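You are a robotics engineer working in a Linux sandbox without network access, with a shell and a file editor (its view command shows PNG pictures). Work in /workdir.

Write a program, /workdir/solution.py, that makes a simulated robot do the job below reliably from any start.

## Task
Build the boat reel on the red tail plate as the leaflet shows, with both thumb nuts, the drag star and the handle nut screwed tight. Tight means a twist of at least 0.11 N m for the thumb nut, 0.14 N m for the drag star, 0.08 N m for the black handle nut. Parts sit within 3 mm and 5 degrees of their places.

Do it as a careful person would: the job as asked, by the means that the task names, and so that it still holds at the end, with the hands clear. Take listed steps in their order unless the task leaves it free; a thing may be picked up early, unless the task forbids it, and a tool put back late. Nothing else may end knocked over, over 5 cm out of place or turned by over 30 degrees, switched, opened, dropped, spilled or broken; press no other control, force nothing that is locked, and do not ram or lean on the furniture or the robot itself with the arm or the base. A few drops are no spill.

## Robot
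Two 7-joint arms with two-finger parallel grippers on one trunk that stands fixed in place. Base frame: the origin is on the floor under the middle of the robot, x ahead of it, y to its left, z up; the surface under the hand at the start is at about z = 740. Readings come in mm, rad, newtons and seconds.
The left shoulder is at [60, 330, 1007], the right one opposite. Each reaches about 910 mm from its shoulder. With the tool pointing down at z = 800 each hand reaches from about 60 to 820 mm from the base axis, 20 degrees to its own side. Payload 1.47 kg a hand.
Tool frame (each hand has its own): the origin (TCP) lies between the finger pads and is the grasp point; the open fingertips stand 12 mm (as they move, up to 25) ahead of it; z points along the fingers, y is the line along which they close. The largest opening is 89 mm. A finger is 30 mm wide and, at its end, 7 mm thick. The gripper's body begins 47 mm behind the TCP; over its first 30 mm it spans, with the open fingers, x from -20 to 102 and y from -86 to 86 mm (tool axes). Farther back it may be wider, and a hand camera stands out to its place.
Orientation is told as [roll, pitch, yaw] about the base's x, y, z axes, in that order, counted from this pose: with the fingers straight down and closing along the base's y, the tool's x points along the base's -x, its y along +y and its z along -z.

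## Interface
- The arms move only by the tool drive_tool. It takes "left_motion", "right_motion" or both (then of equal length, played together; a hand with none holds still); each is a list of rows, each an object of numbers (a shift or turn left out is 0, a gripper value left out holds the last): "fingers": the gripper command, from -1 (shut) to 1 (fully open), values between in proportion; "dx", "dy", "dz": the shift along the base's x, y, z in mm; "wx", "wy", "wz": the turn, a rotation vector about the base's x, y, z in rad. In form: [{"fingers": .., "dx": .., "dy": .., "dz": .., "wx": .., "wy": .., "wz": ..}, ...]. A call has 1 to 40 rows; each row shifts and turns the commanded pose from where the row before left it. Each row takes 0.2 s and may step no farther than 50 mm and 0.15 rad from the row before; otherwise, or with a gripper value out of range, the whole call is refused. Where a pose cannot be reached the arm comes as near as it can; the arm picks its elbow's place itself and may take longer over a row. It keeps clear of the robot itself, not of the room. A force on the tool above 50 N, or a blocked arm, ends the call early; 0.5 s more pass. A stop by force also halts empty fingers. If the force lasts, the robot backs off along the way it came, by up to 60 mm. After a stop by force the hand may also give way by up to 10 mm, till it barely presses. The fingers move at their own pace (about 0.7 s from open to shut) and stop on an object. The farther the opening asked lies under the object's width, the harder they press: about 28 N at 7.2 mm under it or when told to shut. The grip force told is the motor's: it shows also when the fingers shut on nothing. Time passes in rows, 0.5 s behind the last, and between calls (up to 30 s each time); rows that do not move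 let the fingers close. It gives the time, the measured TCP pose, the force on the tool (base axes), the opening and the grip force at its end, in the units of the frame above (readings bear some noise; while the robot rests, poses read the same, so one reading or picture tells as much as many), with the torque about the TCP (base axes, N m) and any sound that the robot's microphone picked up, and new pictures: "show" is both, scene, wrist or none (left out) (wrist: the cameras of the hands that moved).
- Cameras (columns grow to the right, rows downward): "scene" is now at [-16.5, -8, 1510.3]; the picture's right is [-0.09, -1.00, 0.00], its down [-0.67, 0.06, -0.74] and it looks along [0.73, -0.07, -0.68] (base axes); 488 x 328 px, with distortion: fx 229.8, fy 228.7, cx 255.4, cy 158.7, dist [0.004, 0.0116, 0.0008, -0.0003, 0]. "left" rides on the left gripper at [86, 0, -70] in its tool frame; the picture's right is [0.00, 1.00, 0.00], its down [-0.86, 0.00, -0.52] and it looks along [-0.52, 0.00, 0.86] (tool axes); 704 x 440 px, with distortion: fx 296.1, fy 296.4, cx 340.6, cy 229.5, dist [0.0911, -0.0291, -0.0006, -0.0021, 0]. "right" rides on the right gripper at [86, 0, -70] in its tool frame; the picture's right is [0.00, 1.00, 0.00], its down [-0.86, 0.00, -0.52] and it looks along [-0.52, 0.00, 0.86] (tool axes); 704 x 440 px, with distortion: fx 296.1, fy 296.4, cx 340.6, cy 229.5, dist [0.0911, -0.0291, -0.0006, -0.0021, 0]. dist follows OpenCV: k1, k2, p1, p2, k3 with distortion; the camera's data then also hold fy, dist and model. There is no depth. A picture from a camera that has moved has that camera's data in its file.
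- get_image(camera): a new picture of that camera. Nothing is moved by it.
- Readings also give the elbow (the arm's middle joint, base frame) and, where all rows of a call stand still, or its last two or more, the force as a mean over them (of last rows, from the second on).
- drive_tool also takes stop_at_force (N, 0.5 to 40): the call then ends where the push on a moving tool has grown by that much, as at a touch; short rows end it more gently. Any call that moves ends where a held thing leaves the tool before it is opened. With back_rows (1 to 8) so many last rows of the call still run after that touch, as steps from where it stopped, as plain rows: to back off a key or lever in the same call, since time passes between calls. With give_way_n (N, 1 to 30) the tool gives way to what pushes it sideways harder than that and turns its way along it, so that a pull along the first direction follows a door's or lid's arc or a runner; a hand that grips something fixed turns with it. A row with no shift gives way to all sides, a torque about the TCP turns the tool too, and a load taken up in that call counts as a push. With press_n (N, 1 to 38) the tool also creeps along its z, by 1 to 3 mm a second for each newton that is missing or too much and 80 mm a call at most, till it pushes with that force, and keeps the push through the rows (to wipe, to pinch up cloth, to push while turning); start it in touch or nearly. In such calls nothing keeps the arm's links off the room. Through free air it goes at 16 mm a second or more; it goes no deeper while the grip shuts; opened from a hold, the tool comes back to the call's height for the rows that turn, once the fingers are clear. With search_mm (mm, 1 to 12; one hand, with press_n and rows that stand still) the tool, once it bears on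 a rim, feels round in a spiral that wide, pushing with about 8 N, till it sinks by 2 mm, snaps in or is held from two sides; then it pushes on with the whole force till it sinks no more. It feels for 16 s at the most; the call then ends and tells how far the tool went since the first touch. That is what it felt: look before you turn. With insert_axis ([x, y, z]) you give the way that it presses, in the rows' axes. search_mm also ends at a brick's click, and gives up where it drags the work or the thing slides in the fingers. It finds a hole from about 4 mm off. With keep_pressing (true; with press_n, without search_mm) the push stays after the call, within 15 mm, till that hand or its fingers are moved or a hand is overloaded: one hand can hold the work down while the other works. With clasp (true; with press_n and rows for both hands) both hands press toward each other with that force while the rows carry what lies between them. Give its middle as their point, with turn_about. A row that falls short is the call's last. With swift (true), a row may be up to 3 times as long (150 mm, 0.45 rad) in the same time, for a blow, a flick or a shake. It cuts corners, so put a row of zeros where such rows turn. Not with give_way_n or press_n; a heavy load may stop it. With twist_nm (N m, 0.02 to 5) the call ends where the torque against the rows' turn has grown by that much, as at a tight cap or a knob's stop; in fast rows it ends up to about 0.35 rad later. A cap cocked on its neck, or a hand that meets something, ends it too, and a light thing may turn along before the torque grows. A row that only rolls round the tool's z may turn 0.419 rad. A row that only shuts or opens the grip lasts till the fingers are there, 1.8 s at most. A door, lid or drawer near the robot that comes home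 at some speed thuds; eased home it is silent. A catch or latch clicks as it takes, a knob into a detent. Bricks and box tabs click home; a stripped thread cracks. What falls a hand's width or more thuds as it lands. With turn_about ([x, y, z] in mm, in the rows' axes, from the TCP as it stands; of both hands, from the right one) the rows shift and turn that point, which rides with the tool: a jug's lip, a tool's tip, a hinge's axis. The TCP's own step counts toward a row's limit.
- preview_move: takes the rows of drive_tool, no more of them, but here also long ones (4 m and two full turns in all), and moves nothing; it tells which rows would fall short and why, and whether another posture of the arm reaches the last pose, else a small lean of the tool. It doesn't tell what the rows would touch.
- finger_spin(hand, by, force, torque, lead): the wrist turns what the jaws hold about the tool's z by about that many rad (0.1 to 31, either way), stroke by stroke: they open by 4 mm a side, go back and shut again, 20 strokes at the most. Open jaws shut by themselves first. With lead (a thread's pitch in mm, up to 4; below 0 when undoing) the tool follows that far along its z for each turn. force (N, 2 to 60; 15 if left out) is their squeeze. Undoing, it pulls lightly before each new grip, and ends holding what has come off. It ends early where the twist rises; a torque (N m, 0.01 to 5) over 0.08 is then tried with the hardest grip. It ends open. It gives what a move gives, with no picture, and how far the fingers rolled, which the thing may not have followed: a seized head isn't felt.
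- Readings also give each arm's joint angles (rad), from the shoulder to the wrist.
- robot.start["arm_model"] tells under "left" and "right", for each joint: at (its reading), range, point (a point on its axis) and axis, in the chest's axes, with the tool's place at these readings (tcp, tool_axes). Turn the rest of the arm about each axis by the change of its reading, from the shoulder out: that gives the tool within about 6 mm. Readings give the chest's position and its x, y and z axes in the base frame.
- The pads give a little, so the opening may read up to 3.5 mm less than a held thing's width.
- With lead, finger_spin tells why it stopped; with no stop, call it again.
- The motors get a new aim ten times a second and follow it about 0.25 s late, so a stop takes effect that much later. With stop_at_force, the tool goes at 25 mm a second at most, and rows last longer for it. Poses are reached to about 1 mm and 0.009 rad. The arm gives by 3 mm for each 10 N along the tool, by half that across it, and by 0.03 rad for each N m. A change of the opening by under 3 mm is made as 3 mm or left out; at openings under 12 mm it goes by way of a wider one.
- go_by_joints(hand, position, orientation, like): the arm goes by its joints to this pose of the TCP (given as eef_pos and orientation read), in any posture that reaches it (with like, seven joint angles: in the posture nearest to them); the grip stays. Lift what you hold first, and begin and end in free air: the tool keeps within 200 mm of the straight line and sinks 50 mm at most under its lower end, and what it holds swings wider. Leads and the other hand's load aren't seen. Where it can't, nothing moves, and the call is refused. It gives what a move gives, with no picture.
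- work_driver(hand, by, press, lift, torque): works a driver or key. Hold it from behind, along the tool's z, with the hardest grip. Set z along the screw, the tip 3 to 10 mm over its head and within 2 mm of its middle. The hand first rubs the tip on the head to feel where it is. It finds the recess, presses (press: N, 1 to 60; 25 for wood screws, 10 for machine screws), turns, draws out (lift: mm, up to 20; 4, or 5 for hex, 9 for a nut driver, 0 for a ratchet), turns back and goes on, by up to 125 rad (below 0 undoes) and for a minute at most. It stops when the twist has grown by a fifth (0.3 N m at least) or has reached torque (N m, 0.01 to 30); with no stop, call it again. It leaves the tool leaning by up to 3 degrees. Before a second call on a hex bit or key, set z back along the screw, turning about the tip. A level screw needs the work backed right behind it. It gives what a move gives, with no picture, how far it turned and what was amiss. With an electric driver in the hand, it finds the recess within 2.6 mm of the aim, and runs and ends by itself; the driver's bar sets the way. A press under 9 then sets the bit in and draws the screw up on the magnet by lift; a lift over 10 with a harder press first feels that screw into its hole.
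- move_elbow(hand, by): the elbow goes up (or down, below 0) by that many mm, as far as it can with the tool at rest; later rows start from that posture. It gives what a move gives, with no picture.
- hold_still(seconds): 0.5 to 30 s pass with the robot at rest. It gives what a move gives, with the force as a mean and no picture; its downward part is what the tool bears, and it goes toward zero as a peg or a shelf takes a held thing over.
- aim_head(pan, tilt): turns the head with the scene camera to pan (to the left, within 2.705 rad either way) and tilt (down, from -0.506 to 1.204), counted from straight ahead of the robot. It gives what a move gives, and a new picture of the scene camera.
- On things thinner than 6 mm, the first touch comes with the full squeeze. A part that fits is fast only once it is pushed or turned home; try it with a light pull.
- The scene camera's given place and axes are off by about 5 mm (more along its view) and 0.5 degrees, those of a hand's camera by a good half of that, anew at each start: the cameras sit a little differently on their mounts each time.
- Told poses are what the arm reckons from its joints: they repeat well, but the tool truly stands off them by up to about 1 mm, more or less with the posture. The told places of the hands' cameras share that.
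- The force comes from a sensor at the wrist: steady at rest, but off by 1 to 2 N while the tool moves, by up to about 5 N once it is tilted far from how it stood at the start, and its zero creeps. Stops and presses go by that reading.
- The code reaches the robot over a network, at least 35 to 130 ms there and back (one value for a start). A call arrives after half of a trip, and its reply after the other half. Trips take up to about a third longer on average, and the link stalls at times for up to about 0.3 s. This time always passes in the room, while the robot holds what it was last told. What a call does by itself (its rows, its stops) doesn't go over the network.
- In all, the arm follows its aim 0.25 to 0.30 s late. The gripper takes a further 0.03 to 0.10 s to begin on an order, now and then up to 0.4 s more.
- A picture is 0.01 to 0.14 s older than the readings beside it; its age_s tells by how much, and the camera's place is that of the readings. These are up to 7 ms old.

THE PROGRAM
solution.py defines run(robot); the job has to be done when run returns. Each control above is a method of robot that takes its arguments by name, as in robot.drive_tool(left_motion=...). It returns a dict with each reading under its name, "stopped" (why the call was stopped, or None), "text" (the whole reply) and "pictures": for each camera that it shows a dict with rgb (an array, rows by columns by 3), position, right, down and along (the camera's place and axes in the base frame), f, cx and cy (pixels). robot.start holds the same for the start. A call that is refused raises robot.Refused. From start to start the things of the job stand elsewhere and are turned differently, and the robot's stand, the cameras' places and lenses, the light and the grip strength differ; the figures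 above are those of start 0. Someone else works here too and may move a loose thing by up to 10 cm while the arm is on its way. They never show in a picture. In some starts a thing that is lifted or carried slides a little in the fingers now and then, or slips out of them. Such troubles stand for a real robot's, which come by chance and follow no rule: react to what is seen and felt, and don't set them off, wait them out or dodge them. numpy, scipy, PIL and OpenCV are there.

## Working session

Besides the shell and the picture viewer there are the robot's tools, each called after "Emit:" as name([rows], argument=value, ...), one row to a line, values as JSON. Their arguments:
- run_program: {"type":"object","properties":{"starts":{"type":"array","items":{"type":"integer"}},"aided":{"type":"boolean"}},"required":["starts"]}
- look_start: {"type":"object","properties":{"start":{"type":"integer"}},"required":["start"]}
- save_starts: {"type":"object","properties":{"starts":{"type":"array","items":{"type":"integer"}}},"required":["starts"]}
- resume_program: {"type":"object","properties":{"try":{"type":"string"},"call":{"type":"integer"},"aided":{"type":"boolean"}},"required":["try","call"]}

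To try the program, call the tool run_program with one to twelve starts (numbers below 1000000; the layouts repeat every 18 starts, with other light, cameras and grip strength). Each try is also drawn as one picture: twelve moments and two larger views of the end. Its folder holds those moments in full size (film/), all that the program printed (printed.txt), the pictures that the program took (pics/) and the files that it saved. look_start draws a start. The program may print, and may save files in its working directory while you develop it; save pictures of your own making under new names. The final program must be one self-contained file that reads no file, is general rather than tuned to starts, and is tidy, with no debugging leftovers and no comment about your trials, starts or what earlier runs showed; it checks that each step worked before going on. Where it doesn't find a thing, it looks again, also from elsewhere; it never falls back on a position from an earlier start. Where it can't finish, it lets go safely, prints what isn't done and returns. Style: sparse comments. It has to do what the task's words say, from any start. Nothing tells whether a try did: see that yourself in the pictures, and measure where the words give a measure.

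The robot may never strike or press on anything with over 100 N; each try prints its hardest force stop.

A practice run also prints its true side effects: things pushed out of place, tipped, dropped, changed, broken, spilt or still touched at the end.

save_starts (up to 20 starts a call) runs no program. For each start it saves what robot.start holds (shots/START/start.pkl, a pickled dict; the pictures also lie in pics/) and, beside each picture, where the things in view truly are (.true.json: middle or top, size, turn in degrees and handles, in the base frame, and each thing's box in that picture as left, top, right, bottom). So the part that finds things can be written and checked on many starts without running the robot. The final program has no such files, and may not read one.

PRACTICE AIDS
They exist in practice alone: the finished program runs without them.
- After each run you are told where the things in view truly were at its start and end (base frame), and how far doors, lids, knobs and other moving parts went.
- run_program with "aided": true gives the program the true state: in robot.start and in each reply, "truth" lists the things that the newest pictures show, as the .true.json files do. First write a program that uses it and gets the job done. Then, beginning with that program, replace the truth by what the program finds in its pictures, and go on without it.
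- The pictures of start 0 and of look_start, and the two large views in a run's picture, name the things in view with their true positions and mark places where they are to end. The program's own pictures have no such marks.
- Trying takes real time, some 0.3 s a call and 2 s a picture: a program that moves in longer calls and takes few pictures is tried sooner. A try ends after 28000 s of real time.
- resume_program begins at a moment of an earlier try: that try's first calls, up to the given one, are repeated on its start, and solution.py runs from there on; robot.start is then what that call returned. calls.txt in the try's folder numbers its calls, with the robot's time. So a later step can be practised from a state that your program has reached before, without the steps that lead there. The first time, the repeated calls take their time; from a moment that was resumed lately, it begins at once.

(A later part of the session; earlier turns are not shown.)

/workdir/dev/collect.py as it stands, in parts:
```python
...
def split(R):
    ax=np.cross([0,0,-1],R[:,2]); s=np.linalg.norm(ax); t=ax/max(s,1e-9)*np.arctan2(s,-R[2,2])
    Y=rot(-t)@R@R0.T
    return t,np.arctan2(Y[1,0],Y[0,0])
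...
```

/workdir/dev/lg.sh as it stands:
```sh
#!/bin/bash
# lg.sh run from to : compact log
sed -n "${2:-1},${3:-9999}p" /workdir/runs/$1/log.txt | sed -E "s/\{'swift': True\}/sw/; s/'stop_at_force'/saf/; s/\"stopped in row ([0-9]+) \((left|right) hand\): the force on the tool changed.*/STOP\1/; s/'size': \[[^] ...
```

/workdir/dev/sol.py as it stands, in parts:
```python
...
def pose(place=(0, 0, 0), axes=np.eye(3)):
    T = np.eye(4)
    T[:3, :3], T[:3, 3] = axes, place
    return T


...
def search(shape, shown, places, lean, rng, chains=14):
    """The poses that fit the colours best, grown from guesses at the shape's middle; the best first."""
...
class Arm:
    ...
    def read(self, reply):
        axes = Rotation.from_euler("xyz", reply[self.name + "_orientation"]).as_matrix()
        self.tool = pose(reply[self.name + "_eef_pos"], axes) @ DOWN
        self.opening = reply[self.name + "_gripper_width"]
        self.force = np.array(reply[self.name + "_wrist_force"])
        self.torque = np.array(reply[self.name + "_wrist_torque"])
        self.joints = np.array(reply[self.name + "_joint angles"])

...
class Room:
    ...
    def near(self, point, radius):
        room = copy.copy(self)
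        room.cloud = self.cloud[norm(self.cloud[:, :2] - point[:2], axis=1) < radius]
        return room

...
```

```bash
cd /workdir; for s in 76 78 80 81 82 83 84 85 87 88; do f=runs/026_start$s/log.txt; echo "== $s grip $(grep -o ' g[0-9]* ' $f | sort | uniq -c | sort -rn | grep -v ' g0 ' | head -1 | awk '{print $2}') pecks $(grep -c '^# peck' $f) parks $(grep -c 'PARK' $f) pickfail $(grep -c 'PICK False' $f) insfail $(grep -c 'INSERT False' $f) bitesF $(grep -c 'BITES False' $f) gofail $(grep -c 'GO FAILED' $f) inspF $(grep -c 'INSPECT.* False' $f) left $(grep -c 'left the tool' $f) thud $(grep -ci 'thud' $f) crack $(grep -ci 'crack' $f) none $(grep -c 'PLAN NONE' $f) reach $(grep -c REACH $f)"; grep "^# TIGHTEN\|^# CRANK" $f | awk '{if($2=="CRANK")printf "crank %s ",$3; else printf "%s/%s ",$3,$5}'; echo; grep "^# stroke.*STOP" $f | awk '{printf "%s@%s ",$3,$5}'; echo; grep "^# HEIGHT" $f | awk '{printf "%.1f ",$3}'; echo; done
```

```text
== 76 grip g28 pecks 28 parks 2 pickfail 0 insfail 0 bitesF 3 gofail 0 inspF 0 left 0 thud 0 crack 0 none 0 reach 0
1.68/0.148 1.67/0.131 1.68/0.180 1.67/0.139 0.07/0.238 0.07/0.200 crank -1.4 
1.76/2.09@0.13 1.72/2.09@0.13 0.02/2.09@0.13 0.01/2.09@0.13 2.29/3.76@0.16 2.57/3.92@0.1 
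-0.4 -2.0 0.1 -0.4 -0.6 0.2 0.0 -0.9 -0.4 -0.6 -1.2 
== 78 grip g28 pecks 25 parks 0 pickfail 0 insfail 0 bitesF 1 gofail 0 inspF 0 left 0 thud 0 crack 0 none 0 reach 0
1.68/0.175 1.68/0.130 1.68/0.128 1.68/0.152 0.07/0.330 0.07/0.180 crank -0.9 
1.09/2.09@0.13 0.74/2.09@0.13 0.02/2.09@0.13 0.04/2.09@0.13 2.29/3.77@0.16 2.52/3.93@0.1 
0.0 -0.1 -0.9 -0.6 -0.5 0.2 -0.3 -0.8 -0.2 0.2 -1.2 
== 80 grip g21 pecks 18 parks 0 pickfail 1 insfail 0 bitesF 1 gofail 2 inspF 0 left 0 thud 0 crack 0 none 1 reach 0
1.68/0.088 1.67/0.071 1.68/0.137 1.68/0.089 0.24/0.240 1.68/0.140 crank -1.5 
1.86/2.09@0.13 0.75/2.09@0.13 0.23/2.09@0.13 0.14/2.09@0.13 1.81/3.78@0.16 2.58/3.92@0.1 
0.2 -0.2 -0.8 -0.4 -0.1 -0.5 0.1 -0.0 -0.2 0.2 -1.1 
== 81 grip g28 pecks 17 parks 4 pickfail 0 insfail 0 bitesF 0 gofail 0 inspF 0 left 0 thud 0 crack 0 none 0 reach 0
1.68/0.120 1.68/0.129 1.67/0.109 1.67/0.108 0.15/0.232 0.24/0.180 crank -1.4 
1.24/1.70@0.13 0.55/2.09@0.13 0.13/1.70@0.13 0.08/2.09@0.13 2.34/3.77@0.16 2.50/3.92@0.1 
-0.2 -1.1 -0.2 -0.2 -0.6 -0.2 0.1 -0.7 0.3 -0.4 -1.1 
== 82 grip g21 pecks 20 parks 0 pickfail 1 insfail 0 bitesF 0 gofail 1 inspF 1 left 0 thud 0 crack 0 none 0 reach 0
1.68/0.111 1.68/0.120 1.68/0.124 1.67/0.084 0.07/0.220 0.32/0.170 crank -1.6 
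1.33/2.09@0.13 0.34/2.08@0.13 0.15/2.09@0.13 0.10/2.09@0.13 2.39/3.77@0.16 2.57/3.92@0.1 
0.8 0.1 -1.5 -0.8 -0.4 -0.9 0.2 -1.0 -0.3 -0.1 -0.8 
== 83 grip g28 pecks 16 parks 0 pickfail 0 insfail 0 bitesF 1 gofail 0 inspF 0 left 0 thud 0 crack 0 none 0 reach 0
1.68/0.122 1.68/0.141 1.68/0.168 1.68/0.139 0.15/0.230 0.07/0.180 crank -1.0 
1.77/2.08@0.13 1.87/2.09@0.13 0.08/2.09@0.13 0.02/2.09@0.13 1.95/3.76@0.16 2.56/3.92@0.1 
0.2 -1.1 -0.7 -0.8 -0.6 -0.2 -1.0 -1.2 0.2 -0.3 -0.7 
== 84 grip g28 pecks 24 parks 0 pickfail 0 insfail 0 bitesF 0 gofail 0 inspF 0 left 0 thud 0 crack 0 none 0 reach 0
1.68/0.119 1.67/0.121 1.68/0.181 1.67/0.108 0.07/0.220 0.32/0.220 crank -3.5 crank 1.1 
0.31/2.09@0.13 1.00/2.09@0.13 0.02/2.09@0.13 0.31/2.09@0.13 2.44/3.77@0.16 2.50/3.93@0.1 
-0.2 -0.0 0.2 -0.3 -0.5 -0.2 -1.0 -0.5 -0.2 -0.3 -1.2 
== 85 grip g27 pecks 23 parks 1 pickfail 0 insfail 0 bitesF 0 gofail 0 inspF 0 left 0 thud 0 crack 0 none 0 reach 0
1.68/0.126 1.67/0.119 1.68/0.156 1.68/0.112 0.47/0.219 1.19/0.180 crank 0.6 
1.29/2.09@0.13 1.54/2.09@0.13 0.15/2.08@0.13 0.78/2.08@0.13 1.83/3.77@0.16 2.64/3.93@0.1 
-0.1 -1.4 -0.3 0.2 -0.5 -0.3 0.9 -0.5 -0.4 -0.3 -0.6 
== 87 grip g28 pecks 32 parks 0 pickfail 0 insfail 0 bitesF 0 gofail 0 inspF 0 left 0 thud 0 crack 0 none 0 reach 0
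1.68/0.129 1.68/0.138 1.68/0.163 1.68/0.159 0.15/0.241 0.15/0.170 crank -3.1 crank -0.9 
1.24/2.09@0.13 0.90/2.09@0.13 0.15/2.09@0.13 0.03/2.09@0.13 1.79/3.77@0.16 2.76/3.92@0.1 
0.1 0.1 -0.8 -0.6 -0.8 -0.2 -0.0 -0.9 0.1 0.0 -0.6 
== 88 grip g28 pecks 47 parks 0 pickfail 3 insfail 2 bitesF 1 gofail 2 inspF 1 left 4 thud 1 crack 0 none 0 reach 0
1.68/0.116 1.68/0.118 1.68/0.174 1.68/0.100 0.23/0.230 0.07/0.170 crank -0.7 
0.71/2.09@0.13 0.30/2.09@0.13 0.04/2.09@0.13 0.07/2.09@0.13 1.97/3.76@0.16 2.52/3.92@0.1 
0.0 -1.5 0.0 -0.5 -0.3 -0.4 0.8 -0.6 -0.8 -0.2 -0.5 
```

View /workdir/runs/026_start81/film.png

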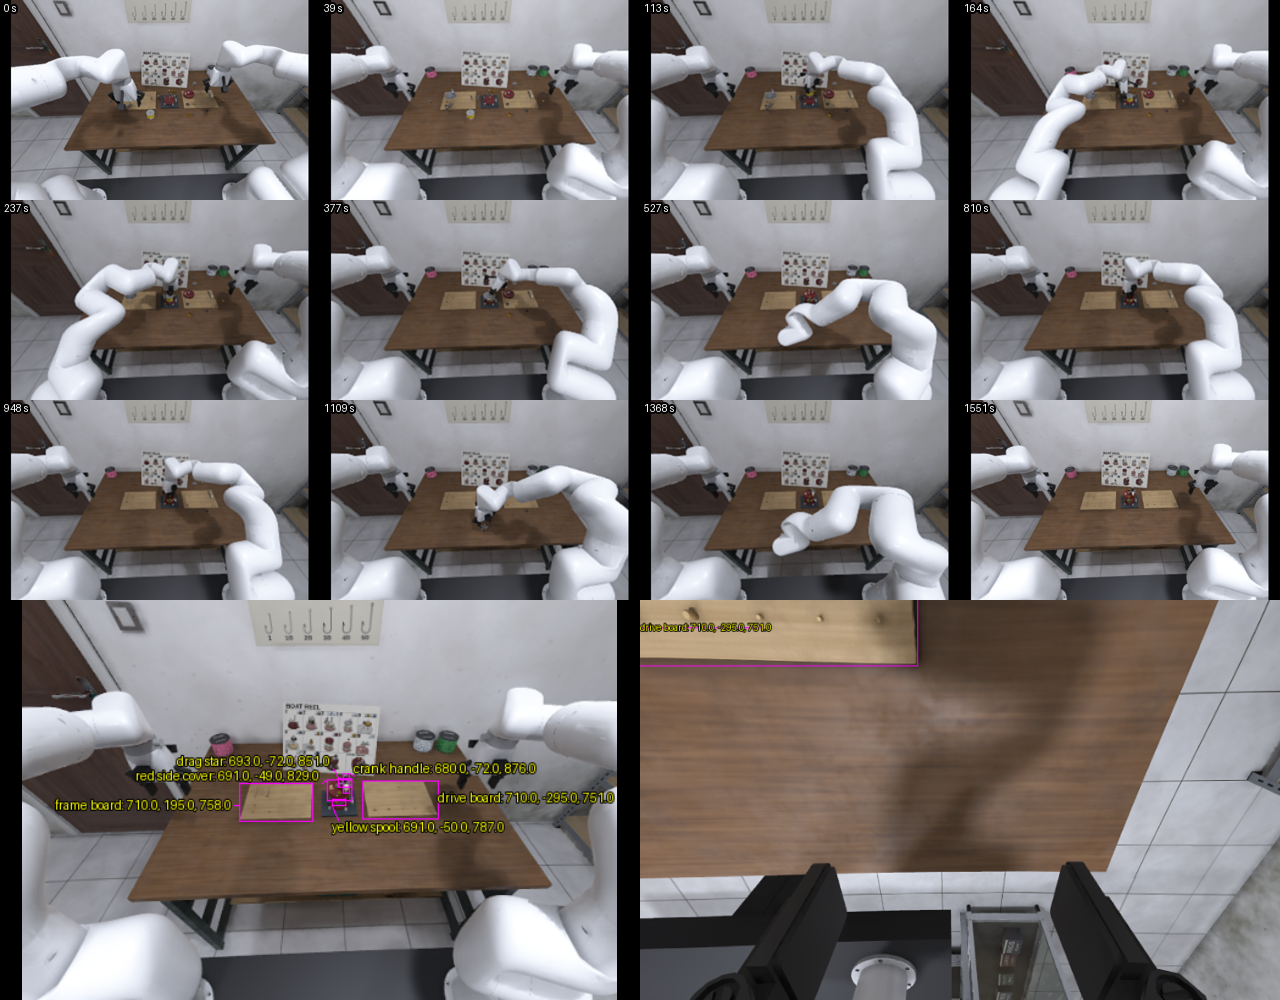

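```bash
cd /workdir; f=runs/026_start88/log.txt; grep -n "left the tool\|thud\|GO FAILED\|PICK False\|INSERT False\|INSPECT.* False\|^# FIT" $f | cut -c1-60,170-420 | cut -c1-260; echo; for s in 80 82; do grep -n -B3 -A3 "GO FAILED\|PLAN NONE" runs/026_start$s/log.txt | cut -c1-190; echo; done
```

```text
42:# FIT spool call 25
66:# FIT foot call 40
89:# FIT pillar call 54
164:# FIT pillar call 108
187:# FIT bridge plate call 122
209:# FIT pinion call 135
218:# PICK False
249:# FIT main gear call 161
258:168 406.1 main_gear   l[814.5 374.6 803.4|-0.007 0.964 2; the commanded pose is now the measured one']
260:# PICK False
283:# FIT drag washer call 183
306:# FIT spacer call 197
329:# FIT side cover call 211
339:219 549.6 side_cover   r[670.8 -28.6 821.4|-0.004 -0.003 tool; the commanded pose is now the measured one']
341:# PICK False
424:# FIT thumb nut call 279
603:# FIT thumb nut call 403
900:# FIT drag star call 589
913:599 1226.2 drag_star  {'swift': True} r[673.5 -90.3 880.ld thing left the tool; the commanded pose is now the measured one']
914:# GO FAILED [596 68 910 ln20 sp589 ro1.5] 0.20 0.86 0.28
915:# INSERT False h8.9
1005:# FIT crank call 662
1035:# FIT handle nut call 681
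1047:690 1444.4 handle_nut  {'swift': True} r[550.7 -97.8 89ht hand): the held thing left the tool; the commanded pose is now the measured one']
1048:# GO FAILED [592 77 915 ln0 sp614 ro0.7] 0.27 0.33 0.19
1049:# INSERT False h-6.6
1054:# INSPECT 1s handle nut False [538.3 -162.6 759.4] t0 y

178-109 325.9 pinion  {'swift': True} l[540.7 459.4 981.2|0.005 0.002 3.140] F[0.0 0.2 -0.2] M[-0.04 0.00 0.00] w22.4 g0 
179-110 330.5 pinion  {'swift': True} l[539.2 460.2 981.1|0.005 0.002 3.140] F[0.1 0.4 -0.1] M[-0.07 0.02 0.00] w22.4 g0 
180-111 334.2 pinion  {'swift': True} l[539.3 460.1 979.9|-0.003 0.000 3.139] F[0.0 0.5 -0.1] M[-0.09 -0.01 0.01] w22.4 g0 
181:# GO FAILED [628 122 851 ln35 sp609 ro1.4] 0.08 0.09 -0.35 1.91 0.03 1.15 -0.29
182-112 335.9 pinion  {'swift': True} l[540.4 460.3 980.0|-0.003 0.000 3.139] F[0.0 0.2 -0.1] M[-0.05 0.00 0.00] w22.4 g0 
183-113 339.7 pinion  {'swift': True} r[525.6 145.8 860.5|0.363 -0.621 -1.206] F[-0.2 0.0 0.3] M[0.03 -0.02 -0.01] w88.5 g0 
184-# HEIGHT -0.4715550892998408 [590.8 101.2 820.5] t0 y-15
--
187-115 346.0 main_gear  {'swift': True} l[697.4 256.2 825.9|-0.135 -0.112 -2.214] F[0.1 0.4 -0.1] M[-0.06 0.02 0.04] w88.8 g0 
188-116 348.5 main_gear  {'swift': True} l[692.4 255.4 798.6|-0.176 0.013 2.496] F[0.5 0.5 -0.4] M[-0.08 0.07 -0.01] w88.8 g0 
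189-# INSPECT 1s main gear True [706.3 281.9 750.6] t0 y172
190:# PLAN NONE
191-117 360.4 main_gear  {'swift': True} l[540.0 460.5 979.9|0.005 0.000 -3.138] F[0.0 0.7 0.0] M[-0.13 -0.01 0.00] w88.8 g0 
192-118 363.6 main_gear  {'swift': True} l[453.9 464.4 973.9|-0.004 -0.002 -3.136] F[-0.1 0.0 -0.2] M[-0.02 -0.02 0.00] w13.2 g0 r[454.6 -35.8 974.8|0.000 -0.002 -3.141] F[-0.3 0.2 0.4] M[-0
193-119 365.9 main_gear  {'swift': True} l[454.2 295.7 974.5|-0.002 0.000 3.142] F[-0.5 0.5 0.2] M[-0.09 -0.08 0.00] w13.2 g0 r[454.3 -204.4 974.9|0.000 -0.002 -3.141] F[0.1 0.1 0.3] M[-0.02
--
475-309 779.0 thumb_nut  {'swift': True} l[539.8 460.0 980.1|0.002 -0.003 3.140] F[0.0 0.3 0.0] M[-0.06 0.01 0.00] w88.8 g0 
476-310 782.8 thumb_nut  {'swift': True} l[539.8 459.8 980.5|0.000 -0.003 3.140] F[0.2 0.2 0.0] M[-0.04 0.04 0.00] w88.8 g0 
477-311 786.7 thumb_nut  {'swift': True} l[539.8 459.8 980.5|0.000 -0.003 3.140] F[0.2 0.4 0.1] M[-0.07 0.04 -0.01] w88.8 g0 
478:# GO FAILED [729 96 823 ln0 sp636 ro-1.1] 0.18 0.09 -0.46 1.90 0.04 1.16 -0.30
479-# PICK False
480-312 789.7 thumb_nut  {'swift': True} l[696.1 114.5 799.8|0.269 -0.002 -2.301] F[0.2 0.0 0.6] M[-0.02 0.06 -0.06] w88.8 g0 
481-313 793.8 thumb_nut  {'swift': True} l[707.9 79.6 797.6|-0.366 -0.058 2.149] F[0.1 0.2 0.1] M[-0.06 0.05 -0.04] w88.8 g0 

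178-109 337.3 pinion  {'swift': True} l[539.7 461.4 981.0|0.004 0.000 3.140] F[0.1 -0.6 0.7] M[0.07 0.02 0.01] w22.4 g0 
179-110 342.2 pinion  {'swift': True} l[539.5 459.9 980.7|0.004 0.000 3.140] F[-0.2 -0.4 0.5] M[0.05 -0.02 0.00] w22.4 g0 
180-111 347.1 pinion  {'swift': True} l[539.5 460.0 980.7|0.004 0.000 3.140] F[-0.3 -0.3 0.3] M[0.03 -0.05 0.00] w22.4 g0 
181:# GO FAILED [571 -67 890 ln39 sp532 ro-1.7] -0.07 0.08 -0.21 1.90 0.02 1.16 -0.28
182-112 350.9 pinion  {'swift': True} l[628.2 11.2 881.7|0.670 -0.132 2.988] F[-1.0 0.0 0.4] M[0.04 -0.15 0.09] w88.9 g0 
183-# HEIGHT -0.9133478034631253 [590.7 -49.3 820.4] t0 y0
184-# FIT main gear call 112
```

```bash
cd /workdir; f=runs/026_start85/log.txt; n=$(grep -n "stroke 1.54/2.09" $f | cut -d: -f1); dev/lg.sh 026_start85 $((n-3)) $((n+175)) 230 | grep -v "^# stroke 0.0[0-9]/0.08" | sed -E "s/thumb_nut +//; s/'swift': False,? ?//; s/F\[[^]]*\] //; s/M\[[-0-9.]* [-0-9.]* /M/; s/\|[^]]* ([-0-9.]*)\]/ \1]/" | cut -c1-150
```

```text
396 954.8 sw r[548.6 -51.2 861.8 -2.632] M0.02] w26.7 g0 
397 955.8 r[548.5 -51.3 861.3 -2.634] M0.00] w18.1 g27 
398 966.5 {'twist_nm': 0.13} r[549.5 -47.9 861.2 2.111] M-0.07] w17.6 g27 ['stopped in row 33 (right hand): the torque grew by the amount asked; the c
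# stroke 1.54/2.09 0.05 0.13 STOP 551.1 -50.1 F -0.3 -0.1 0.0
399 967.6 r[549.5 -47.9 861.2 2.111] M0.02] w26.7 g0 
400 969.7 sw r[548.9 -51.5 861.0 -2.627] M0.01] w26.7 g0 
401 970.8 r[548.9 -51.4 861.0 -2.627] M0.00] w18.1 g27 
402 972.1 {} r[548.8 -51.2 861.0 -2.707] M0.08] w18.1 g27 
403 973.4 {} r[548.7 -51.0 861.0 -2.782] M0.08] w18.1 g27 
404 974.7 {} r[548.5 -50.8 861.2 -2.864] M0.06] w18.1 g27 
405 976.0 {} r[548.4 -50.6 861.2 -2.943] M0.07] w18.1 g27 
406 977.3 {} r[548.3 -50.4 861.2 -3.023] M0.07] w17.6 g27 
407 978.6 {} r[548.1 -50.2 860.8 -3.103] M0.13] w17.6 g27 
408 980.0 {} r[548.0 -50.0 860.8 3.098] M0.08] w17.6 g27 
409 981.3 {} r[548.0 -49.8 860.8 3.021] M0.12] w17.6 g27 
410 982.6 {} r[548.1 -49.4 860.9 2.937] M0.09] w18.1 g27 
411 983.9 {} r[548.0 -49.1 860.9 2.859] M0.09] w18.1 g26 
412 985.2 {} r[548.2 -48.9 860.9 2.778] M0.07] w18.1 g27 
413 986.5 {} r[547.9 -48.6 860.7 2.695] M0.04] w18.1 g26 
414 987.8 {} r[548.0 -48.4 860.7 2.618] M0.09] w17.6 g27 
415 989.1 {} r[548.4 -48.5 860.7 2.541] M0.07] w18.1 g27 
416 990.4 {} r[548.2 -48.0 861.0 2.463] M0.08] w18.1 g27 
417 991.7 {} r[548.9 -48.5 860.9 2.383] M0.07] w18.1 g27 
418 993.0 {} r[549.2 -48.2 860.9 2.299] M0.05] w18.1 g27 
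419 994.3 {} r[549.3 -48.0 860.9 2.222] M0.10] w17.6 g27 
420 995.6 {} r[549.4 -47.8 860.9 2.142] M0.08] w17.6 g27 
421 996.9 {} r[549.5 -47.5 860.9 2.063] M0.10] w18.1 g27 
422 998.2 {} r[549.8 -47.5 860.9 1.983] M0.08] w18.1 g26 
# TIGHTEN 1.67 rad 0.119
423 999.3 r[549.7 -47.5 860.8 1.974] M0.01] w26.7 g0 
424 1001.0 r[550.0 -47.3 888.0 1.974] M0.00] w26.7 g0 
# SCREWED True [552.7 -50.1 839.1] t0 y113
# STROKES ('right', '120 deg', '[631 -48 861 ln0 sp570 ro1.1]')
425 1009.6 sw r[631.1 -47.6 877.2 -1.583] M0.01] w26.7 g0 
# REEL [590.8 -51.1 752.3] y-0.4
426 1012.2 {saf: 4} r[630.0 -48.1 861.1 -1.583] M0.01] w26.7 g0 
427 1013.5 r[629.2 -48.1 860.9 -1.583] M0.01] w18.1 g27 
428 1015.4 {'twist_nm': 0.13} r[630.1 -48.1 860.6 -1.730] M-0.02] w17.6 g27 ['stopped in row 4 (right hand): the torque grew by the amount asked; the 
# stroke 0.15/2.08 0.05 0.13 STOP 629.6 -51.4 F -1.1 -0.3 0.4
429 1016.5 r[630.1 -48.1 860.6 -1.728] M0.01] w26.7 g0 
430 1017.8 sw r[630.0 -48.0 861.8 -1.728] M0.00] w26.7 g0 
431 1019.0 r[630.0 -48.0 861.7 -1.728] M-0.01] w17.6 g27 
432 1020.2 {} r[630.2 -48.0 861.6 -1.808] M0.10] w18.1 g27 
433 1021.6 {} r[630.4 -47.9 861.6 -1.888] M0.07] w18.1 g27 
434 1022.9 {} r[630.6 -48.3 861.6 -1.969] M0.04] w18.1 g26 
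435 1024.2 {} r[630.9 -48.1 861.5 -2.054] M-0.01] w18.1 g27 
436 1025.5 {} r[631.0 -48.3 861.5 -2.129] M0.03] w17.6 g27 
437 1026.8 {} r[631.1 -48.6 861.5 -2.211] M0.10] w18.1 g27 
438 1028.1 {} r[631.2 -49.0 861.5 -2.292] M0.08] w18.1 g27 
439 1029.4 {} r[631.4 -49.0 861.4 -2.372] M0.06] w18.1 g27 
440 1030.7 {} r[631.4 -49.3 861.3 -2.451] M0.07] w18.1 g26 
441 1032.0 {} r[631.9 -49.3 861.3 -2.532] M0.09] w17.6 g27 
442 1033.2 {} r[631.7 -49.5 861.3 -2.609] M0.11] w18.1 g27 
443 1034.5 {} r[632.2 -49.4 861.5 -2.688] M0.10] w18.1 g27 
444 1035.8 {} r[632.2 -49.8 861.4 -2.772] M0.08] w18.1 g27 
445 1037.2 {} r[632.1 -50.0 861.6 -2.845] M0.02] w18.1 g27 
446 1038.4 {} r[632.5 -50.1 861.6 -2.930] M0.09] w17.6 g27 
447 1039.7 {} r[632.1 -50.4 861.5 -3.006] M0.10] w18.1 g26 
448 1041.0 {} r[632.6 -50.5 861.6 -3.086] M0.10] w18.1 g26 
449 1042.3 {} r[632.5 -50.8 861.1 3.117] M0.10] w18.1 g27 
450 1043.6 {} r[632.5 -51.0 861.1 3.035] M0.07] w18.1 g27 
451 1044.9 {} r[632.5 -51.2 861.1 2.959] M0.12] w17.6 g27 
452 1046.2 {} r[632.6 -51.5 861.3 2.878] M0.16] w18.1 g27 
# TIGHTEN 1.68 rad 0.156
453 1047.3 r[632.6 -51.5 861.3 2.867] M0.02] w26.7 g0 
454 1049.2 r[632.4 -51.7 887.4 2.867] M0.01] w26.7 g0 
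# SCREWED True [629.8 -51.3 839.0] t0 y165
# STROKES ('right', '120 deg', '[549 -52 861 ln0 sp497 ro0.0]')
455 1056.3 sw r[548.8 -52.4 877.2 -2.632] M0.02] w26.7 g0 
# REEL [591.9 -50.6 752.3] y-0.4
456 1058.9 {saf: 4} r[549.8 -52.4 860.8 -2.632] M0.02] w26.7 g0 
457 1060.0 r[549.1 -51.7 860.6 -2.630] M0.05] w18.1 g27 
458 1066.4 {'twist_nm': 0.13} r[549.5 -50.1 860.8 2.869] M-0.05] w17.6 g27 ['stopped in row 17 (right hand): the torque grew by the amount asked; the 
# stroke 0.78/2.08 0.05 0.13 STOP 552.7 -50.2 F -0.3 -0.4 0.4
459 1067.5 r[549.5 -50.0 860.8 2.869] M0.00] w26.7 g0 
460 1069.2 sw r[550.0 -51.7 860.8 -2.625] M0.00] w26.7 g0 
461 1070.3 r[549.7 -51.4 860.8 -2.625] M0.03] w17.6 g27 
462 1071.6 {} r[549.6 -51.3 860.8 -2.703] M0.08] w18.1 g26 
463 1072.9 {} r[549.5 -51.2 860.8 -2.784] M0.05] w18.1 g27 
464 1074.2 {} r[549.4 -51.1 860.9 -2.866] M0.04] w18.1 g26 
465 1075.5 {} r[549.4 -50.9 860.9 -2.945] M0.03] w17.6 g27 
466 1076.8 {} r[549.6 -50.7 860.9 -3.026] M0.04] w17.6 g27 
467 1078.1 {} r[549.7 -50.6 860.8 -3.103] M0.07] w18.1 g27 
468 1079.4 {} r[549.8 -50.3 860.8 3.099] M0.07] w18.1 g27 
469 1080.7 {} r[549.8 -50.2 860.8 3.018] M0.06] w18.1 g27 
470 1082.0 {} r[549.8 -50.1 860.8 2.937] M0.06] w17.6 g26 
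471 1083.3 {} r[550.0 -49.9 860.8 2.857] M0.00] w17.6 g26 
472 1084.6 {} r[550.2 -49.9 860.7 2.777] M0.09] w18.1 g26 
473 1085.9 {} r[550.1 -49.8 860.6 2.698] M0.10] w18.1 g27 
474 1087.2 {} r[550.2 -49.2 860.7 2.616] M0.09] w18.1 g27 
475 1088.5 {} r[550.2 -49.0 860.7 2.543] M0.04] w18.1 g27 
476 1089.8 {} r[550.6 -49.0 860.7 2.457] M0.05] w17.6 g27 
477 1091.1 {} r[550.6 -48.9 860.9 2.382] M0.08] w17.6 g27 
478 1092.4 {} r[550.5 -48.4 860.7 2.304] M0.08] w18.1 g26 
479 1093.7 {} r[550.9 -48.6 860.7 2.217] M0.09] w18.1 g27 
480 1095.0 {} r[550.9 -47.9 860.5 2.141] M0.08] w18.1 g27 
481 1096.3 {} r[550.9 -47.9 860.4 2.063] M0.10] w17.6 g27 
482 1097.6 {} r[551.3 -47.9 860.5 1.983] M0.10] w17.6 g26 
# TIGHTEN 1.68 rad 0.112
483 1098.7 r[551.9 -47.2 861.7 1.981] M-0.01] w26.7 g0 
484 1100.4 r[551.5 -47.1 887.1 1.981] M0.01] w26.7 g0 
# SCREWED True [552.9 -50.4 839.1] t0 y113
# FIT drag star call 484
485 1103.6 drag_star  sw r[673.8 -322.7 823.9 -2.819] M-0.01] w88.3 g0 
486 1105.6 drag_star  sw r[609.9 -346.7 832.4 2.520] M0.01] w88.3 g0 
# INSPECT 1s drag star True [674.4 -336.2 756.5] t0 y-62
# PLAN 0s drag star right  c0.7 [668 -332 776 ln0 sp532 ro-0.4] [589 -80 870 ln0 sp521 ro0.7] goal z846 t0 tipz 2.0
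487 1108.2 drag_star  sw r[667.9 -331.5 830.8 2.697] M0.01] w66.4 g0 
488 1110.4 drag_star  {saf: 5} r[667.7 -331.9 798.0 2.697] M0.01] w66.4 g0 
489 1112.9 drag_star  {saf: 4} r[667.4 -331.8 775.6 2.697] M0.02] w66.4 g0 
490 1114.7 drag_star   r[667.4 -331.9 776.0 2.697] M0.01] w54.0 g27 
491 1117.0 drag_star   r[668.1 -332.0 811.3 2.697] M0.00] w54.0 g27 
# PICK True
492 1120.4 drag_star  sw r[589.7 -80.1 911.5 -1.995] M0.01] w54.0 g27 
# GRIP moved -0.8 -1.0 -0.0 0.0 0.0 0.1 e0.67 n150 [593.7 -74.5 892.4] t0 y30
# REEL [591.8 -50.3 752.3] y-0.3
```

```bash
cd /workdir; cat > /tmp/tt.py <<'EOF'
import re,numpy as np
from scipy.spatial.transform import Rotation as R
# start: [(x,y,yaw)...], end yaw far(+39), near(-39), tail yaw at end
D={76:([(683,-399,61)],156,39,-1),78:([(519,-199,111),(607,-425,141)],150,180,-1),80:([(730,95,55),(468,-153,175)],-87,7,-1),
82:([(560,-346,-79),(582,-481,-81)],6,-39,0),83:([(404,-182,-14),(611,-250,91)],29,19,-1),84:([(506,-59,-180),(541,-373,97)],None,130,-1),
85:([(464,-322,162),(811,-329,-176)],159,150,-1),87:([(696,-75,58),(709,-38,139)],139,53,-1),88:([(486,163,-136),(469,-94,-172)],117,-43,-1)}
for s,(st,ea,eb,ty) in D.items():
    L=open(f'runs/026_start{s}/log.txt').read().split('# FIT thumb nut')[1:3]; o=''
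    for seg,end in zip(L,(ea,eb)):
        lines=seg.split('\n'); pose=lambda l:(lambda m:(np.array(m[1].split(),float),R.from_euler('xyz',np.array(m[2].split(),float))))(re.search(r'[lr]\[([^|]*)\|([^]]*)\]',l))
        i=max(k for k,l in enumerate(lines) if l.startswith('# PICK True')); p,A=pose(lines[i-2])
        j=max(k for k,l in enumerate(lines) if l.startswith('# stroke 1.6') and '/1.60' in l); k=j-2
        while lines[k].startswith('#'): k-=1
        q,B=pose(lines[k]); M=(B*A.inv()).as_matrix(); dy=np.degrees(np.arctan2(M[1,0],M[0,0]))
        n=min(st,key=lambda n:np.hypot(*(p[:2]-n[:2])))
        hand=sum(float(l.split()[2].split('/')[0]) for l in lines[j:next(k for k,l in enumerate(lines) if 'STOP' in l and l.startswith('# stroke'))+1] if l.startswith('# stroke'))
        ok=np.hypot(*(p[:2]-n[:2]))<25 and end is not None
        o+='  hand@stop %4.0f true %s F%s'%(np.degrees(hand),'%4.0f'%(2160+((n[2]+dy-end+ty)+180)%360-180) if ok else '   -',lines[j].split()[-1])+' bitesF %d'%seg.count('BITES False')
    print(s,o)
EOF
python3 /tmp/tt.py; f=runs/026_start88/log.txt; for n in 258 339 913 1047; do echo; dev/lg.sh 026_start88 $((n-2)) $((n+9)) 260; done
```

```text
76   hand@stop 2230 true    - F-1.2 bitesF 0  hand@stop    0 true    - F2.5 bitesF 3
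78   hand@stop 2191 true 2237 F1.4 bitesF 0  hand@stop    0 true    - F0.4 bitesF 1
80   hand@stop 2236 true 2210 F2.8 bitesF 0  hand@stop    0 true    - F4.0 bitesF 1
82   hand@stop 2204 true    - F1.9 bitesF 0  hand@stop    0 true    - F-0.2 bitesF 0
83   hand@stop 2229 true 2270 F-1.7 bitesF 0  hand@stop    0 true    - F2.1 bitesF 1
84   hand@stop 2265 true    - F0.3 bitesF 0  hand@stop    0 true    - F1.3 bitesF 0
85   hand@stop 2202 true 2217 F2.7 bitesF 0  hand@stop    0 true    - F5.2 bitesF 0
87   hand@stop 2200 true 2231 F2.3 bitesF 0  hand@stop    0 true    - F1.5 bitesF 0
88   hand@stop 2288 true 2309 F-1.4 bitesF 0  hand@stop    0 true    - F0.4 bitesF 1

166 402.8 main_gear  {saf: 4} l[814.0 374.7 768.0|0 0.963 2.056] F[1.1 -3.1 2.2] M[0.52 0.22 0.07] w44.0 g0 
167 404.1 main_gear   l[813.9 374.9 767.9|0 0.963 2.056] F[1.6 -3.0 2.1] M[0.47 0.24 0.03] w32.0 g28 
168 406.1 main_gear   l[814.5 374.6 803.4|0 0.964 2.056] F[1.1 -3.2 2.0] M[0.48 0.20 0.07] w0.0 g22 ['stopped in row 8 (left hand): the held thing left the tool; the commanded pose is now the measured one']
169 407.6 main_gear   l[814.5 374.5 833.1|0 0.964 2.058] F[1.4 -3.3 1.9] M[0.49 0.23 0.05] w0.0 g22 
# PICK False
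170 410.4 main_gear  sw l[773.1 406.7 820.1|-0.311 -0.067 1.484] F[0.2 -1.1 -0.1] M[0.17 0.01 0.06] w88.8 g0 
171 414.2 main_gear  sw l[756.9 371.1 815.5|0.567 0.045 -2.534] F[0.8 -1.8 1.1] M[0.29 0.15 0.04] w88.8 g0 
# INSPECT 1s main gear True [821.4 362.6 744.0] t0 y105
# PLAN 6s main gear left  c11.2 [814 375 767 ln55 sp624 ro-1.8] [581 68 845 ln55 sp491 ro2.1] goal z817 t0 tipz 13.0
172 423.6 main_gear  sw l[791.6 413.9 799.1|0 0.958 2.101] F[1.3 -2.9 2.3] M[0.49 0.23 0.06] w44.4 g0 
173 425.7 main_gear  {saf: 5} l[805.3 390.8 780.0|0 0.958 2.103] F[1.1 -3.0 2.3] M[0.50 0.23 0.07] w44.4 g0 
174 428.1 main_gear  {saf: 4} l[814.6 375.4 768.0|0 0.958 2.103] F[1.1 -3.3 2.3] M[0.52 0.24 0.09] w44.4 g0 

217 547.0 side_cover  {saf: 4} r[671.2 -28.3 798.9|0 0 1.873] F[-1.0 0.0 -0.3] M[0.01 -0.16 0.02] w36.4 g0 
218 548.1 side_cover   r[671.2 -28.4 798.9|0 0 1.873] F[-0.8 0.3 0.0] M[-0.03 -0.19 0.03] w24.8 g28 
219 549.6 side_cover   r[670.8 -28.6 821.4|0 0 1.873] F[-0.9 0.1 -0.4] M[0.01 -0.15 0.01] w0.0 g22 ['stopped in row 6 (right hand): the held thing left the tool; the commanded pose is now the measured one']
220 551.8 side_cover   r[670.7 -28.9 851.4|0 0 1.873] F[-0.9 -0.1 -0.4] M[0.03 -0.15 0.01] w0.0 g23 
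# PICK False
221 553.7 side_cover  sw r[671.9 -81.0 828.5|-0.239 0.033 2.368] F[-0.6 0.2 -0.5] M[0.00 -0.13 -0.01] w88.8 g0 
222 556.6 side_cover  sw r[634.1 -44.5 840.5|0.560 0.043 -2.055] F[-0.8 0.2 -0.5] M[-0.03 -0.14 0.02] w88.8 g0 
# INSPECT 1s side cover True [671.3 -48.4 767.0] t0 y-178
# PLAN 1s side cover right  c1.8 [671 -25 800 ln0 sp608 ro1.4] [591 78 862 ln0 sp602 ro-2.0] goal z814 t0 tipz 23.0
223 561.1 side_cover  sw r[671.0 -25.5 853.7|0 0 -1.270] F[-0.7 0.1 -0.4] M[0.01 -0.11 0.01] w36.4 g0 
224 563.2 side_cover  {saf: 5} r[671.2 -26.1 821.3|0 0 -1.272] F[-0.6 0.1 -0.3] M[0.00 -0.11 0.02] w36.4 g0 
225 565.7 side_cover  {saf: 4} r[671.0 -25.3 799.9|0 0 -1.264] F[-0.6 0.0 -0.5] M[0.02 -0.10 0.02] w36.4 g0 

598 1223.9 drag_star   r[717.0 -177.1 809.5|0.173 0 2.707] F[-1.4 0.6 -2.1] M[-0.10 -0.19 0.07] w54.0 g28 
# PICK True
599 1226.2 drag_star  sw r[673.5 -90.3 880.0|-0.054 -0.082 -2.735] F[-1.1 0.7 -1.5] M[-0.09 -0.14 0.02] w0.0 g16 ['stopped in row 8 (right hand): the held thing left the tool; the commanded pose is now the measured one']
# GO FAILED [596 68 910 ln20 sp589 ro1.5] 0.20 0.86 0.28 1.03 -0.16 1.35 0.03
# INSERT False h8.9
600 1227.7 drag_star   r[673.1 -90.4 909.4|-0.054 -0.084 -2.737] F[-1.2 0.5 -1.1] M[-0.05 -0.17 0.02] w0.0 g16 
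601 1229.6 drag_star  sw r[686.5 -72.6 817.4|0.024 0.053 2.939] F[-1.5 0.4 -1.1] M[-0.05 -0.24 0.02] w88.8 g0 
602 1232.0 drag_star  sw r[622.4 -71.7 816.6|0.375 0.014 -2.328] F[-1.8 0.8 -1.4] M[-0.14 -0.31 0.05] w88.8 g0 
# INSPECT 1s drag star True [683.6 -113.7 756.5] t0 y128
# PLAN 0s drag star right  c0.8 [679 -117 776 ln0 sp578 ro0.0] [590 72 871 ln0 sp599 ro0.6] goal z846 t0 tipz 2.0
603 1234.7 drag_star  sw r[678.7 -117.2 830.9|0 0 -2.801] F[-1.3 0.3 -1.5] M[-0.03 -0.19 0.02] w66.0 g0 
604 1236.9 drag_star  {saf: 5} r[678.7 -117.8 798.4|0 0 -2.799] F[-1.5 0.6 -1.6] M[-0.07 -0.23 0.02] w66.0 g0 

689 1441.8 handle_nut   r[497.1 -333.7 803.3|0 0 2.340] F[-1.1 0.3 -1.4] M[-0.02 -0.17 0.02] w18.0 g28 
# PICK True
690 1444.4 handle_nut  sw r[550.7 -97.8 890.8|0 0 -2.733] F[-1.2 0.4 -1.4] M[-0.03 -0.17 0.03] w0.0 g23 ['heard: thud', 'stopped in row 9 (right hand): the held thing left the tool; the commanded pose is now the measured one']
# GO FAILED [592 77 915 ln0 sp614 ro0.7] 0.27 0.33 0.19 1.85 -0.07 0.97 0.08
# INSERT False h-6.6
691 1445.8 handle_nut   r[550.7 -98.4 920.7|0 0 -2.735] F[-1.1 0.2 -1.2] M[-0.02 -0.16 0.03] w0.0 g23 
692 1447.3 handle_nut  sw r[536.2 -101.9 816.7|0.190 -0.124 -2.857] F[-1.1 0.4 -1.6] M[-0.09 -0.15 0.06] w88.8 g0 
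693 1450.4 handle_nut  sw r[494.0 -110.8 838.4|-0.555 -0.340 2.590] F[-0.9 -0.2 -1.1] M[0.14 -0.13 -0.06] w88.8 g0 
694 1454.7 handle_nut  sw r[554.5 -109.6 821.6|0.087 -0.234 -1.077] F[-1.2 0.3 -1.1] M[-0.05 -0.21 0.04] w88.8 g0 
# INSPECT 1s handle nut False [538.3 -162.6 759.4] t0 y59
695 1457.1 handle_nut  sw r[528.9 -191.8 832.6|0.126 -0.171 -1.713] F[-1.4 0.5 -1.4] M[-0.10 -0.23 0.05] w88.8 g0 
696 1459.4 handle_nut  sw r[520.2 -194.4 844.7|-0.410 -0.396 -2.920] F[-1.4 0.1 -1.2] M[0.06 -0.10 -0.03] w88.8 g0 
```

```bash
cd /workdir; sed -i "s/read().split('# FIT thumb nut')/read().split('# FIT drag star')[0].split('# FIT thumb nut')/" /tmp/tt.py; python3 /tmp/tt.py; f=runs/026_start80/log.txt; sed -n 170,177p $f | cut -c1-200; sed -n 184,215p $f | cut -c1-170; sed -n 466,490p $f | cut -c1-170
```

```text
76   hand@stop 2230 true    - F-1.2 bitesF 0  hand@stop 2107 true 2156 F1.2 bitesF 3
78   hand@stop 2191 true 2237 F1.4 bitesF 0  hand@stop 2170 true 2207 F0.0 bitesF 1
80   hand@stop 2236 true 2210 F2.8 bitesF 0  hand@stop 2174 true 2152 F2.6 bitesF 1
82   hand@stop 2204 true    - F1.9 bitesF 0  hand@stop 2151 true 2156 F2.1 bitesF 0
83   hand@stop 2229 true 2270 F-1.7 bitesF 0  hand@stop 2117 true 2157 F2.8 bitesF 1
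84   hand@stop 2265 true    - F0.3 bitesF 0  hand@stop 2187 true 2210 F0.7 bitesF 0
85   hand@stop 2202 true 2217 F2.7 bitesF 0  hand@stop 2218 true 2250 F-1.5 bitesF 0
87   hand@stop 2200 true 2231 F2.3 bitesF 0  hand@stop 2181 true 2218 F0.6 bitesF 0
88   hand@stop 2288 true 2309 F-1.4 bitesF 0  hand@stop 2145 true 2174 F0.6 bitesF 1
# REEL [590.8 101.2 752.5] y0.4
104 311.3 pinion   l[590.6 101.7 861.1|0.000 -0.002 1.574] F[0.1 0.5 -0.2] M[-0.08 0.01 0.00] w13.2 g21 
105 312.0 pinion   l[590.7 101.8 860.3|0.000 -0.002 1.574] F[0.2 0.6 0.0] M[-0.11 0.02 0.01] w13.2 g21 
106 316.0 pinion  {'stop_at_force': 3.5} l[590.6 101.5 842.9|-0.002 -0.002 1.574] F[-0.3 0.6 2.1] M[-0.08 0.01 0.01] w13.2 g21 
# peck h-0.3 at -0.0 0.0 F -0.3 0.6 2.1 
# INSERT True h-0.3
107 316.9 pinion   l[590.5 101.4 841.7|-0.002 -0.002 1.574] F[0.6 0.1 0.4] M[-0.03 0.08 0.00] w22.4 g0 
108 319.1 pinion   l[590.2 101.9 897.0|-0.002 0.000 1.574] F[0.2 0.4 0.1] M[-0.07 0.02 0.00] w22.4 g0 
# HEIGHT -0.4715550892998408 [590.8 101.2 820.5] t0 y-15
# FIT main gear call 113
114 343.6 main_gear  {'swift': True} r[539.4 -460.8 979.8|-0.002 -0.005 3.141] F[0.0 0.3 0.3] M[-0.04 -0.02 0.01] w88.8 g0 
115 346.0 main_gear  {'swift': True} l[697.4 256.2 825.9|-0.135 -0.112 -2.214] F[0.1 0.4 -0.1] M[-0.06 0.02 0.04] w88.8 g0 
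116 348.5 main_gear  {'swift': True} l[692.4 255.4 798.6|-0.176 0.013 2.496] F[0.5 0.5 -0.4] M[-0.08 0.07 -0.01] w88.8 g0 
# INSPECT 1s main gear True [706.3 281.9 750.6] t0 y172
# PLAN NONE
117 360.4 main_gear  {'swift': True} l[540.0 460.5 979.9|0.005 0.000 -3.138] F[0.0 0.7 0.0] M[-0.13 -0.01 0.00] w88.8 g0 
118 363.6 main_gear  {'swift': True} l[453.9 464.4 973.9|-0.004 -0.002 -3.136] F[-0.1 0.0 -0.2] M[-0.02 -0.02 0.00] w13.2 g0 r[454.6 -35.8 974.8|0.000 -0.002 -3.141] F[-0
119 365.9 main_gear  {'swift': True} l[454.2 295.7 974.5|-0.002 0.000 3.142] F[-0.5 0.5 0.2] M[-0.09 -0.08 0.00] w13.2 g0 r[454.3 -204.4 974.9|0.000 -0.002 -3.141] F[0.1 
120 367.6 main_gear  {'swift': True} l[454.2 124.6 974.7|-0.002 -0.002 3.140] F[-0.1 0.6 -0.3] M[-0.10 -0.03 -0.01] w13.2 g0 r[454.2 -374.6 975.0|-0.002 0.000 -3.141] F[-
121 369.6 main_gear  {'swift': True} l[542.9 124.6 949.2|0.002 0.349 -3.140] F[0.1 0.3 -0.5] M[-0.09 0.00 -0.08] w13.2 g0 r[543.2 -375.2 949.1|0.004 0.352 -3.140] F[-0.2 
122 372.0 main_gear  {'swift': True} l[543.9 294.2 949.3|0.002 0.349 -3.140] F[0.0 -0.1 -0.3] M[-0.03 -0.01 -0.05] w13.2 g0 r[542.9 -205.9 949.1|0.004 0.352 -3.140] F[-0.
123 373.6 main_gear  {'swift': True} l[543.2 465.4 949.5|0.002 0.349 -3.140] F[0.3 0.4 0.3] M[-0.10 0.07 -0.08] w13.2 g0 r[543.3 -35.9 948.7|0.000 0.349 3.141] F[-0.1 0.2
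124 375.6 main_gear  {'swift': True} l[617.8 465.7 941.7|0.000 0.503 3.139] F[0.5 0.7 -0.2] M[-0.15 0.07 -0.13] w13.2 g0 r[617.9 -34.3 942.2|-0.004 0.496 3.138] F[-0.1 0.
125 377.4 main_gear  {'swift': True} l[617.2 295.5 941.8|0.000 0.501 3.138] F[0.5 0.1 -0.6] M[-0.07 0.04 -0.09] w13.2 g0 r[616.9 -205.0 941.8|-0.006 0.504 3.140] F[-0.4 0
126 379.8 main_gear  {'swift': True} l[617.8 124.4 941.3|0.000 0.501 3.140] F[0.5 0.0 -0.2] M[-0.06 0.07 -0.08] w13.2 g0 r[617.7 -374.8 942.2|-0.002 0.503 3.142] F[-0.2 0
127 380.8 main_gear  {'swift': True} l[662.4 124.3 942.0|0.000 0.501 3.140] F[0.2 0.3 -0.4] M[-0.10 0.03 -0.10] w13.2 g0 r[662.6 -375.3 942.1|-0.002 0.503 3.142] F[-0.2 -
128 382.6 main_gear  {'swift': True} l[662.9 295.3 941.6|0.000 0.501 3.140] F[0.3 0.2 -0.7] M[-0.09 0.02 -0.10] w13.2 g0 r[662.3 -204.3 941.6|0.003 0.503 3.142] F[-0.1 -0
129 384.5 main_gear  {'swift': True} l[663.3 465.1 942.1|-0.002 0.501 -3.142] F[0.0 0.1 -0.3] M[-0.07 -0.01 -0.09] w13.2 g0 r[662.6 -35.1 942.0|0.003 0.499 3.142] F[-0.1 
130 386.5 main_gear  {'swift': True} l[603.7 465.4 982.0|-0.002 0.501 -3.142] F[0.1 0.1 -0.1] M[-0.07 0.03 -0.09] w13.2 g0 r[603.7 -35.5 982.4|0.001 0.499 3.140] F[-0.3 0
131 389.6 main_gear  {'swift': True} l[539.4 460.0 980.3|0.003 0.000 -3.140] F[-0.2 0.3 -0.5] M[-0.06 -0.03 0.00] w88.8 g0 r[540.5 -459.8 980.0|0.002 0.002 -3.134] F[-0.1
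132 397.3 main_gear  {'swift': True} l[706.2 280.1 812.5|-0.022 -0.014 1.796] F[-0.2 0.3 -0.1] M[-0.07 -0.03 -0.01] w88.8 g0 
133 400.0 main_gear  {'swift': True} l[704.5 280.9 809.9|0.174 0.056 -2.255] F[-0.1 -0.1 0.0] M[-0.03 -0.01 -0.05] w88.8 g0 
# INSPECT 1s main gear True [706.5 276.4 756.0] t0 y117
# PLAN 1s main gear left  c0.9 [707 279 780 ln0 sp573 ro1.4] [592 75 842 ln0 sp520 ro-0.9] goal z814 t0 tipz 3.0
134 402.8 main_gear  {'swift': True} l[707.3 280.8 835.6|-0.002 0.000 -1.782] F[0.3 0.0 -0.2] M[-0.01 0.05 -0.01] w44.0 g0 
135 404.8 main_gear  {'stop_at_force': 5} l[707.2 278.4 801.2|-0.002 -0.002 -1.786] F[-0.1 0.4 0.2] M[-0.08 -0.02 0.00] w44.0 g0 
136 407.1 main_gear  {'stop_at_force': 4} l[706.9 278.8 779.6|-0.002 -0.002 -1.786] F[-0.2 0.5 0.2] M[-0.09 -0.03 0.00] w44.0 g0 
137 408.6 main_gear   l[707.2 278.3 779.6|-0.002 -0.002 -1.786] F[-0.3 0.2 0.2] M[-0.08 -0.04 0.00] w32.5 g21 
138 410.8 main_gear   l[706.9 278.9 815.1|-0.002 -0.002 -1.786] F[0.1 0.2 -0.6] M[-0.06 0.01 -0.01] w32.5 g21 
# PICK True
# TIGHTEN 1.68 rad 0.088
305 767.4 thumb_nut   l[632.1 100.3 861.4|0.004 0.002 3.037] F[0.0 0.4 0.2] M[-0.07 0.01 0.00] w26.9 g0 
306 769.0 thumb_nut   l[631.7 100.7 888.3|0.004 0.004 3.037] F[0.0 0.1 0.4] M[-0.03 0.01 -0.01] w26.9 g0 
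# SCREWED True [628.9 101.2 839.2] t0 y174
# FIT thumb nut call 306
307 771.0 thumb_nut  {'swift': True} l[686.6 114.8 809.3|0.323 -0.068 -2.783] F[0.2 -0.1 0.2] M[0.00 0.04 -0.04] w88.8 g0 
308 773.6 thumb_nut  {'swift': True} l[690.3 71.4 805.9|-0.396 0.133 3.024] F[0.0 0.4 0.6] M[-0.12 0.05 -0.02] w88.8 g0 
# INSPECT 0s thumb nut True [729.3 95.9 744.8] t0 y-114
# PLAN 1s thumb nut left  c1.4 [729 96 768 ln0 sp633 ro-1.1] [551 101 862 ln0 sp477 ro0.7] goal z834 t0 tipz 3.0
309 779.0 thumb_nut  {'swift': True} l[539.8 460.0 980.1|0.002 -0.003 3.140] F[0.0 0.3 0.0] M[-0.06 0.01 0.00] w88.8 g0 
310 782.8 thumb_nut  {'swift': True} l[539.8 459.8 980.5|0.000 -0.003 3.140] F[0.2 0.2 0.0] M[-0.04 0.04 0.00] w88.8 g0 
311 786.7 thumb_nut  {'swift': True} l[539.8 459.8 980.5|0.000 -0.003 3.140] F[0.2 0.4 0.1] M[-0.07 0.04 -0.01] w88.8 g0 
# GO FAILED [729 96 823 ln0 sp636 ro-1.1] 0.18 0.09 -0.46 1.90 0.04 1.16 -0.30
# PICK False
312 789.7 thumb_nut  {'swift': True} l[696.1 114.5 799.8|0.269 -0.002 -2.301] F[0.2 0.0 0.6] M[-0.02 0.06 -0.06] w88.8 g0 
313 793.8 thumb_nut  {'swift': True} l[707.9 79.6 797.6|-0.366 -0.058 2.149] F[0.1 0.2 0.1] M[-0.06 0.05 -0.04] w88.8 g0 
# INSPECT 1s thumb nut True [729.4 95.8 744.8] t0 y-106
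# PLAN 1s thumb nut left  c1.6 [729 96 768 ln0 sp633 ro1.6] [551 101 862 ln0 sp477 ro0.7] goal z834 t0 tipz 3.0
314 798.5 thumb_nut  {'swift': True} l[728.7 95.8 822.9|0.000 0.002 -1.917] F[0.0 0.5 0.9] M[-0.09 0.00 -0.01] w30.5 g0 
315 801.3 thumb_nut  {'stop_at_force': 5} l[728.9 95.1 790.7|0.002 0.002 -1.917] F[0.2 -0.2 -0.2] M[0.01 0.04 0.00] w30.5 g0 
316 803.6 thumb_nut  {'stop_at_force': 4} l[729.5 95.1 767.9|0.002 0.002 -1.915] F[-0.2 -0.2 0.3] M[0.02 -0.03 0.00] w30.5 g0 
317 804.6 thumb_nut   l[729.3 95.2 767.6|0.000 0.002 -1.915] F[0.2 0.2 0.1] M[-0.05 0.04 0.00] w17.9 g21 
318 807.0 thumb_nut   l[729.4 95.1 803.5|0.000 0.002 -1.915] F[0.1 0.1 0.0] M[-0.03 0.03 -0.01] w17.9 g21 
# PICK True
319 810.2 thumb_nut  {'swift': True} l[551.1 100.8 878.8|-0.005 -0.004 -2.871] F[0.5 0.4 0.2] M[-0.08 0.08 0.00] w17.9 g21 
```

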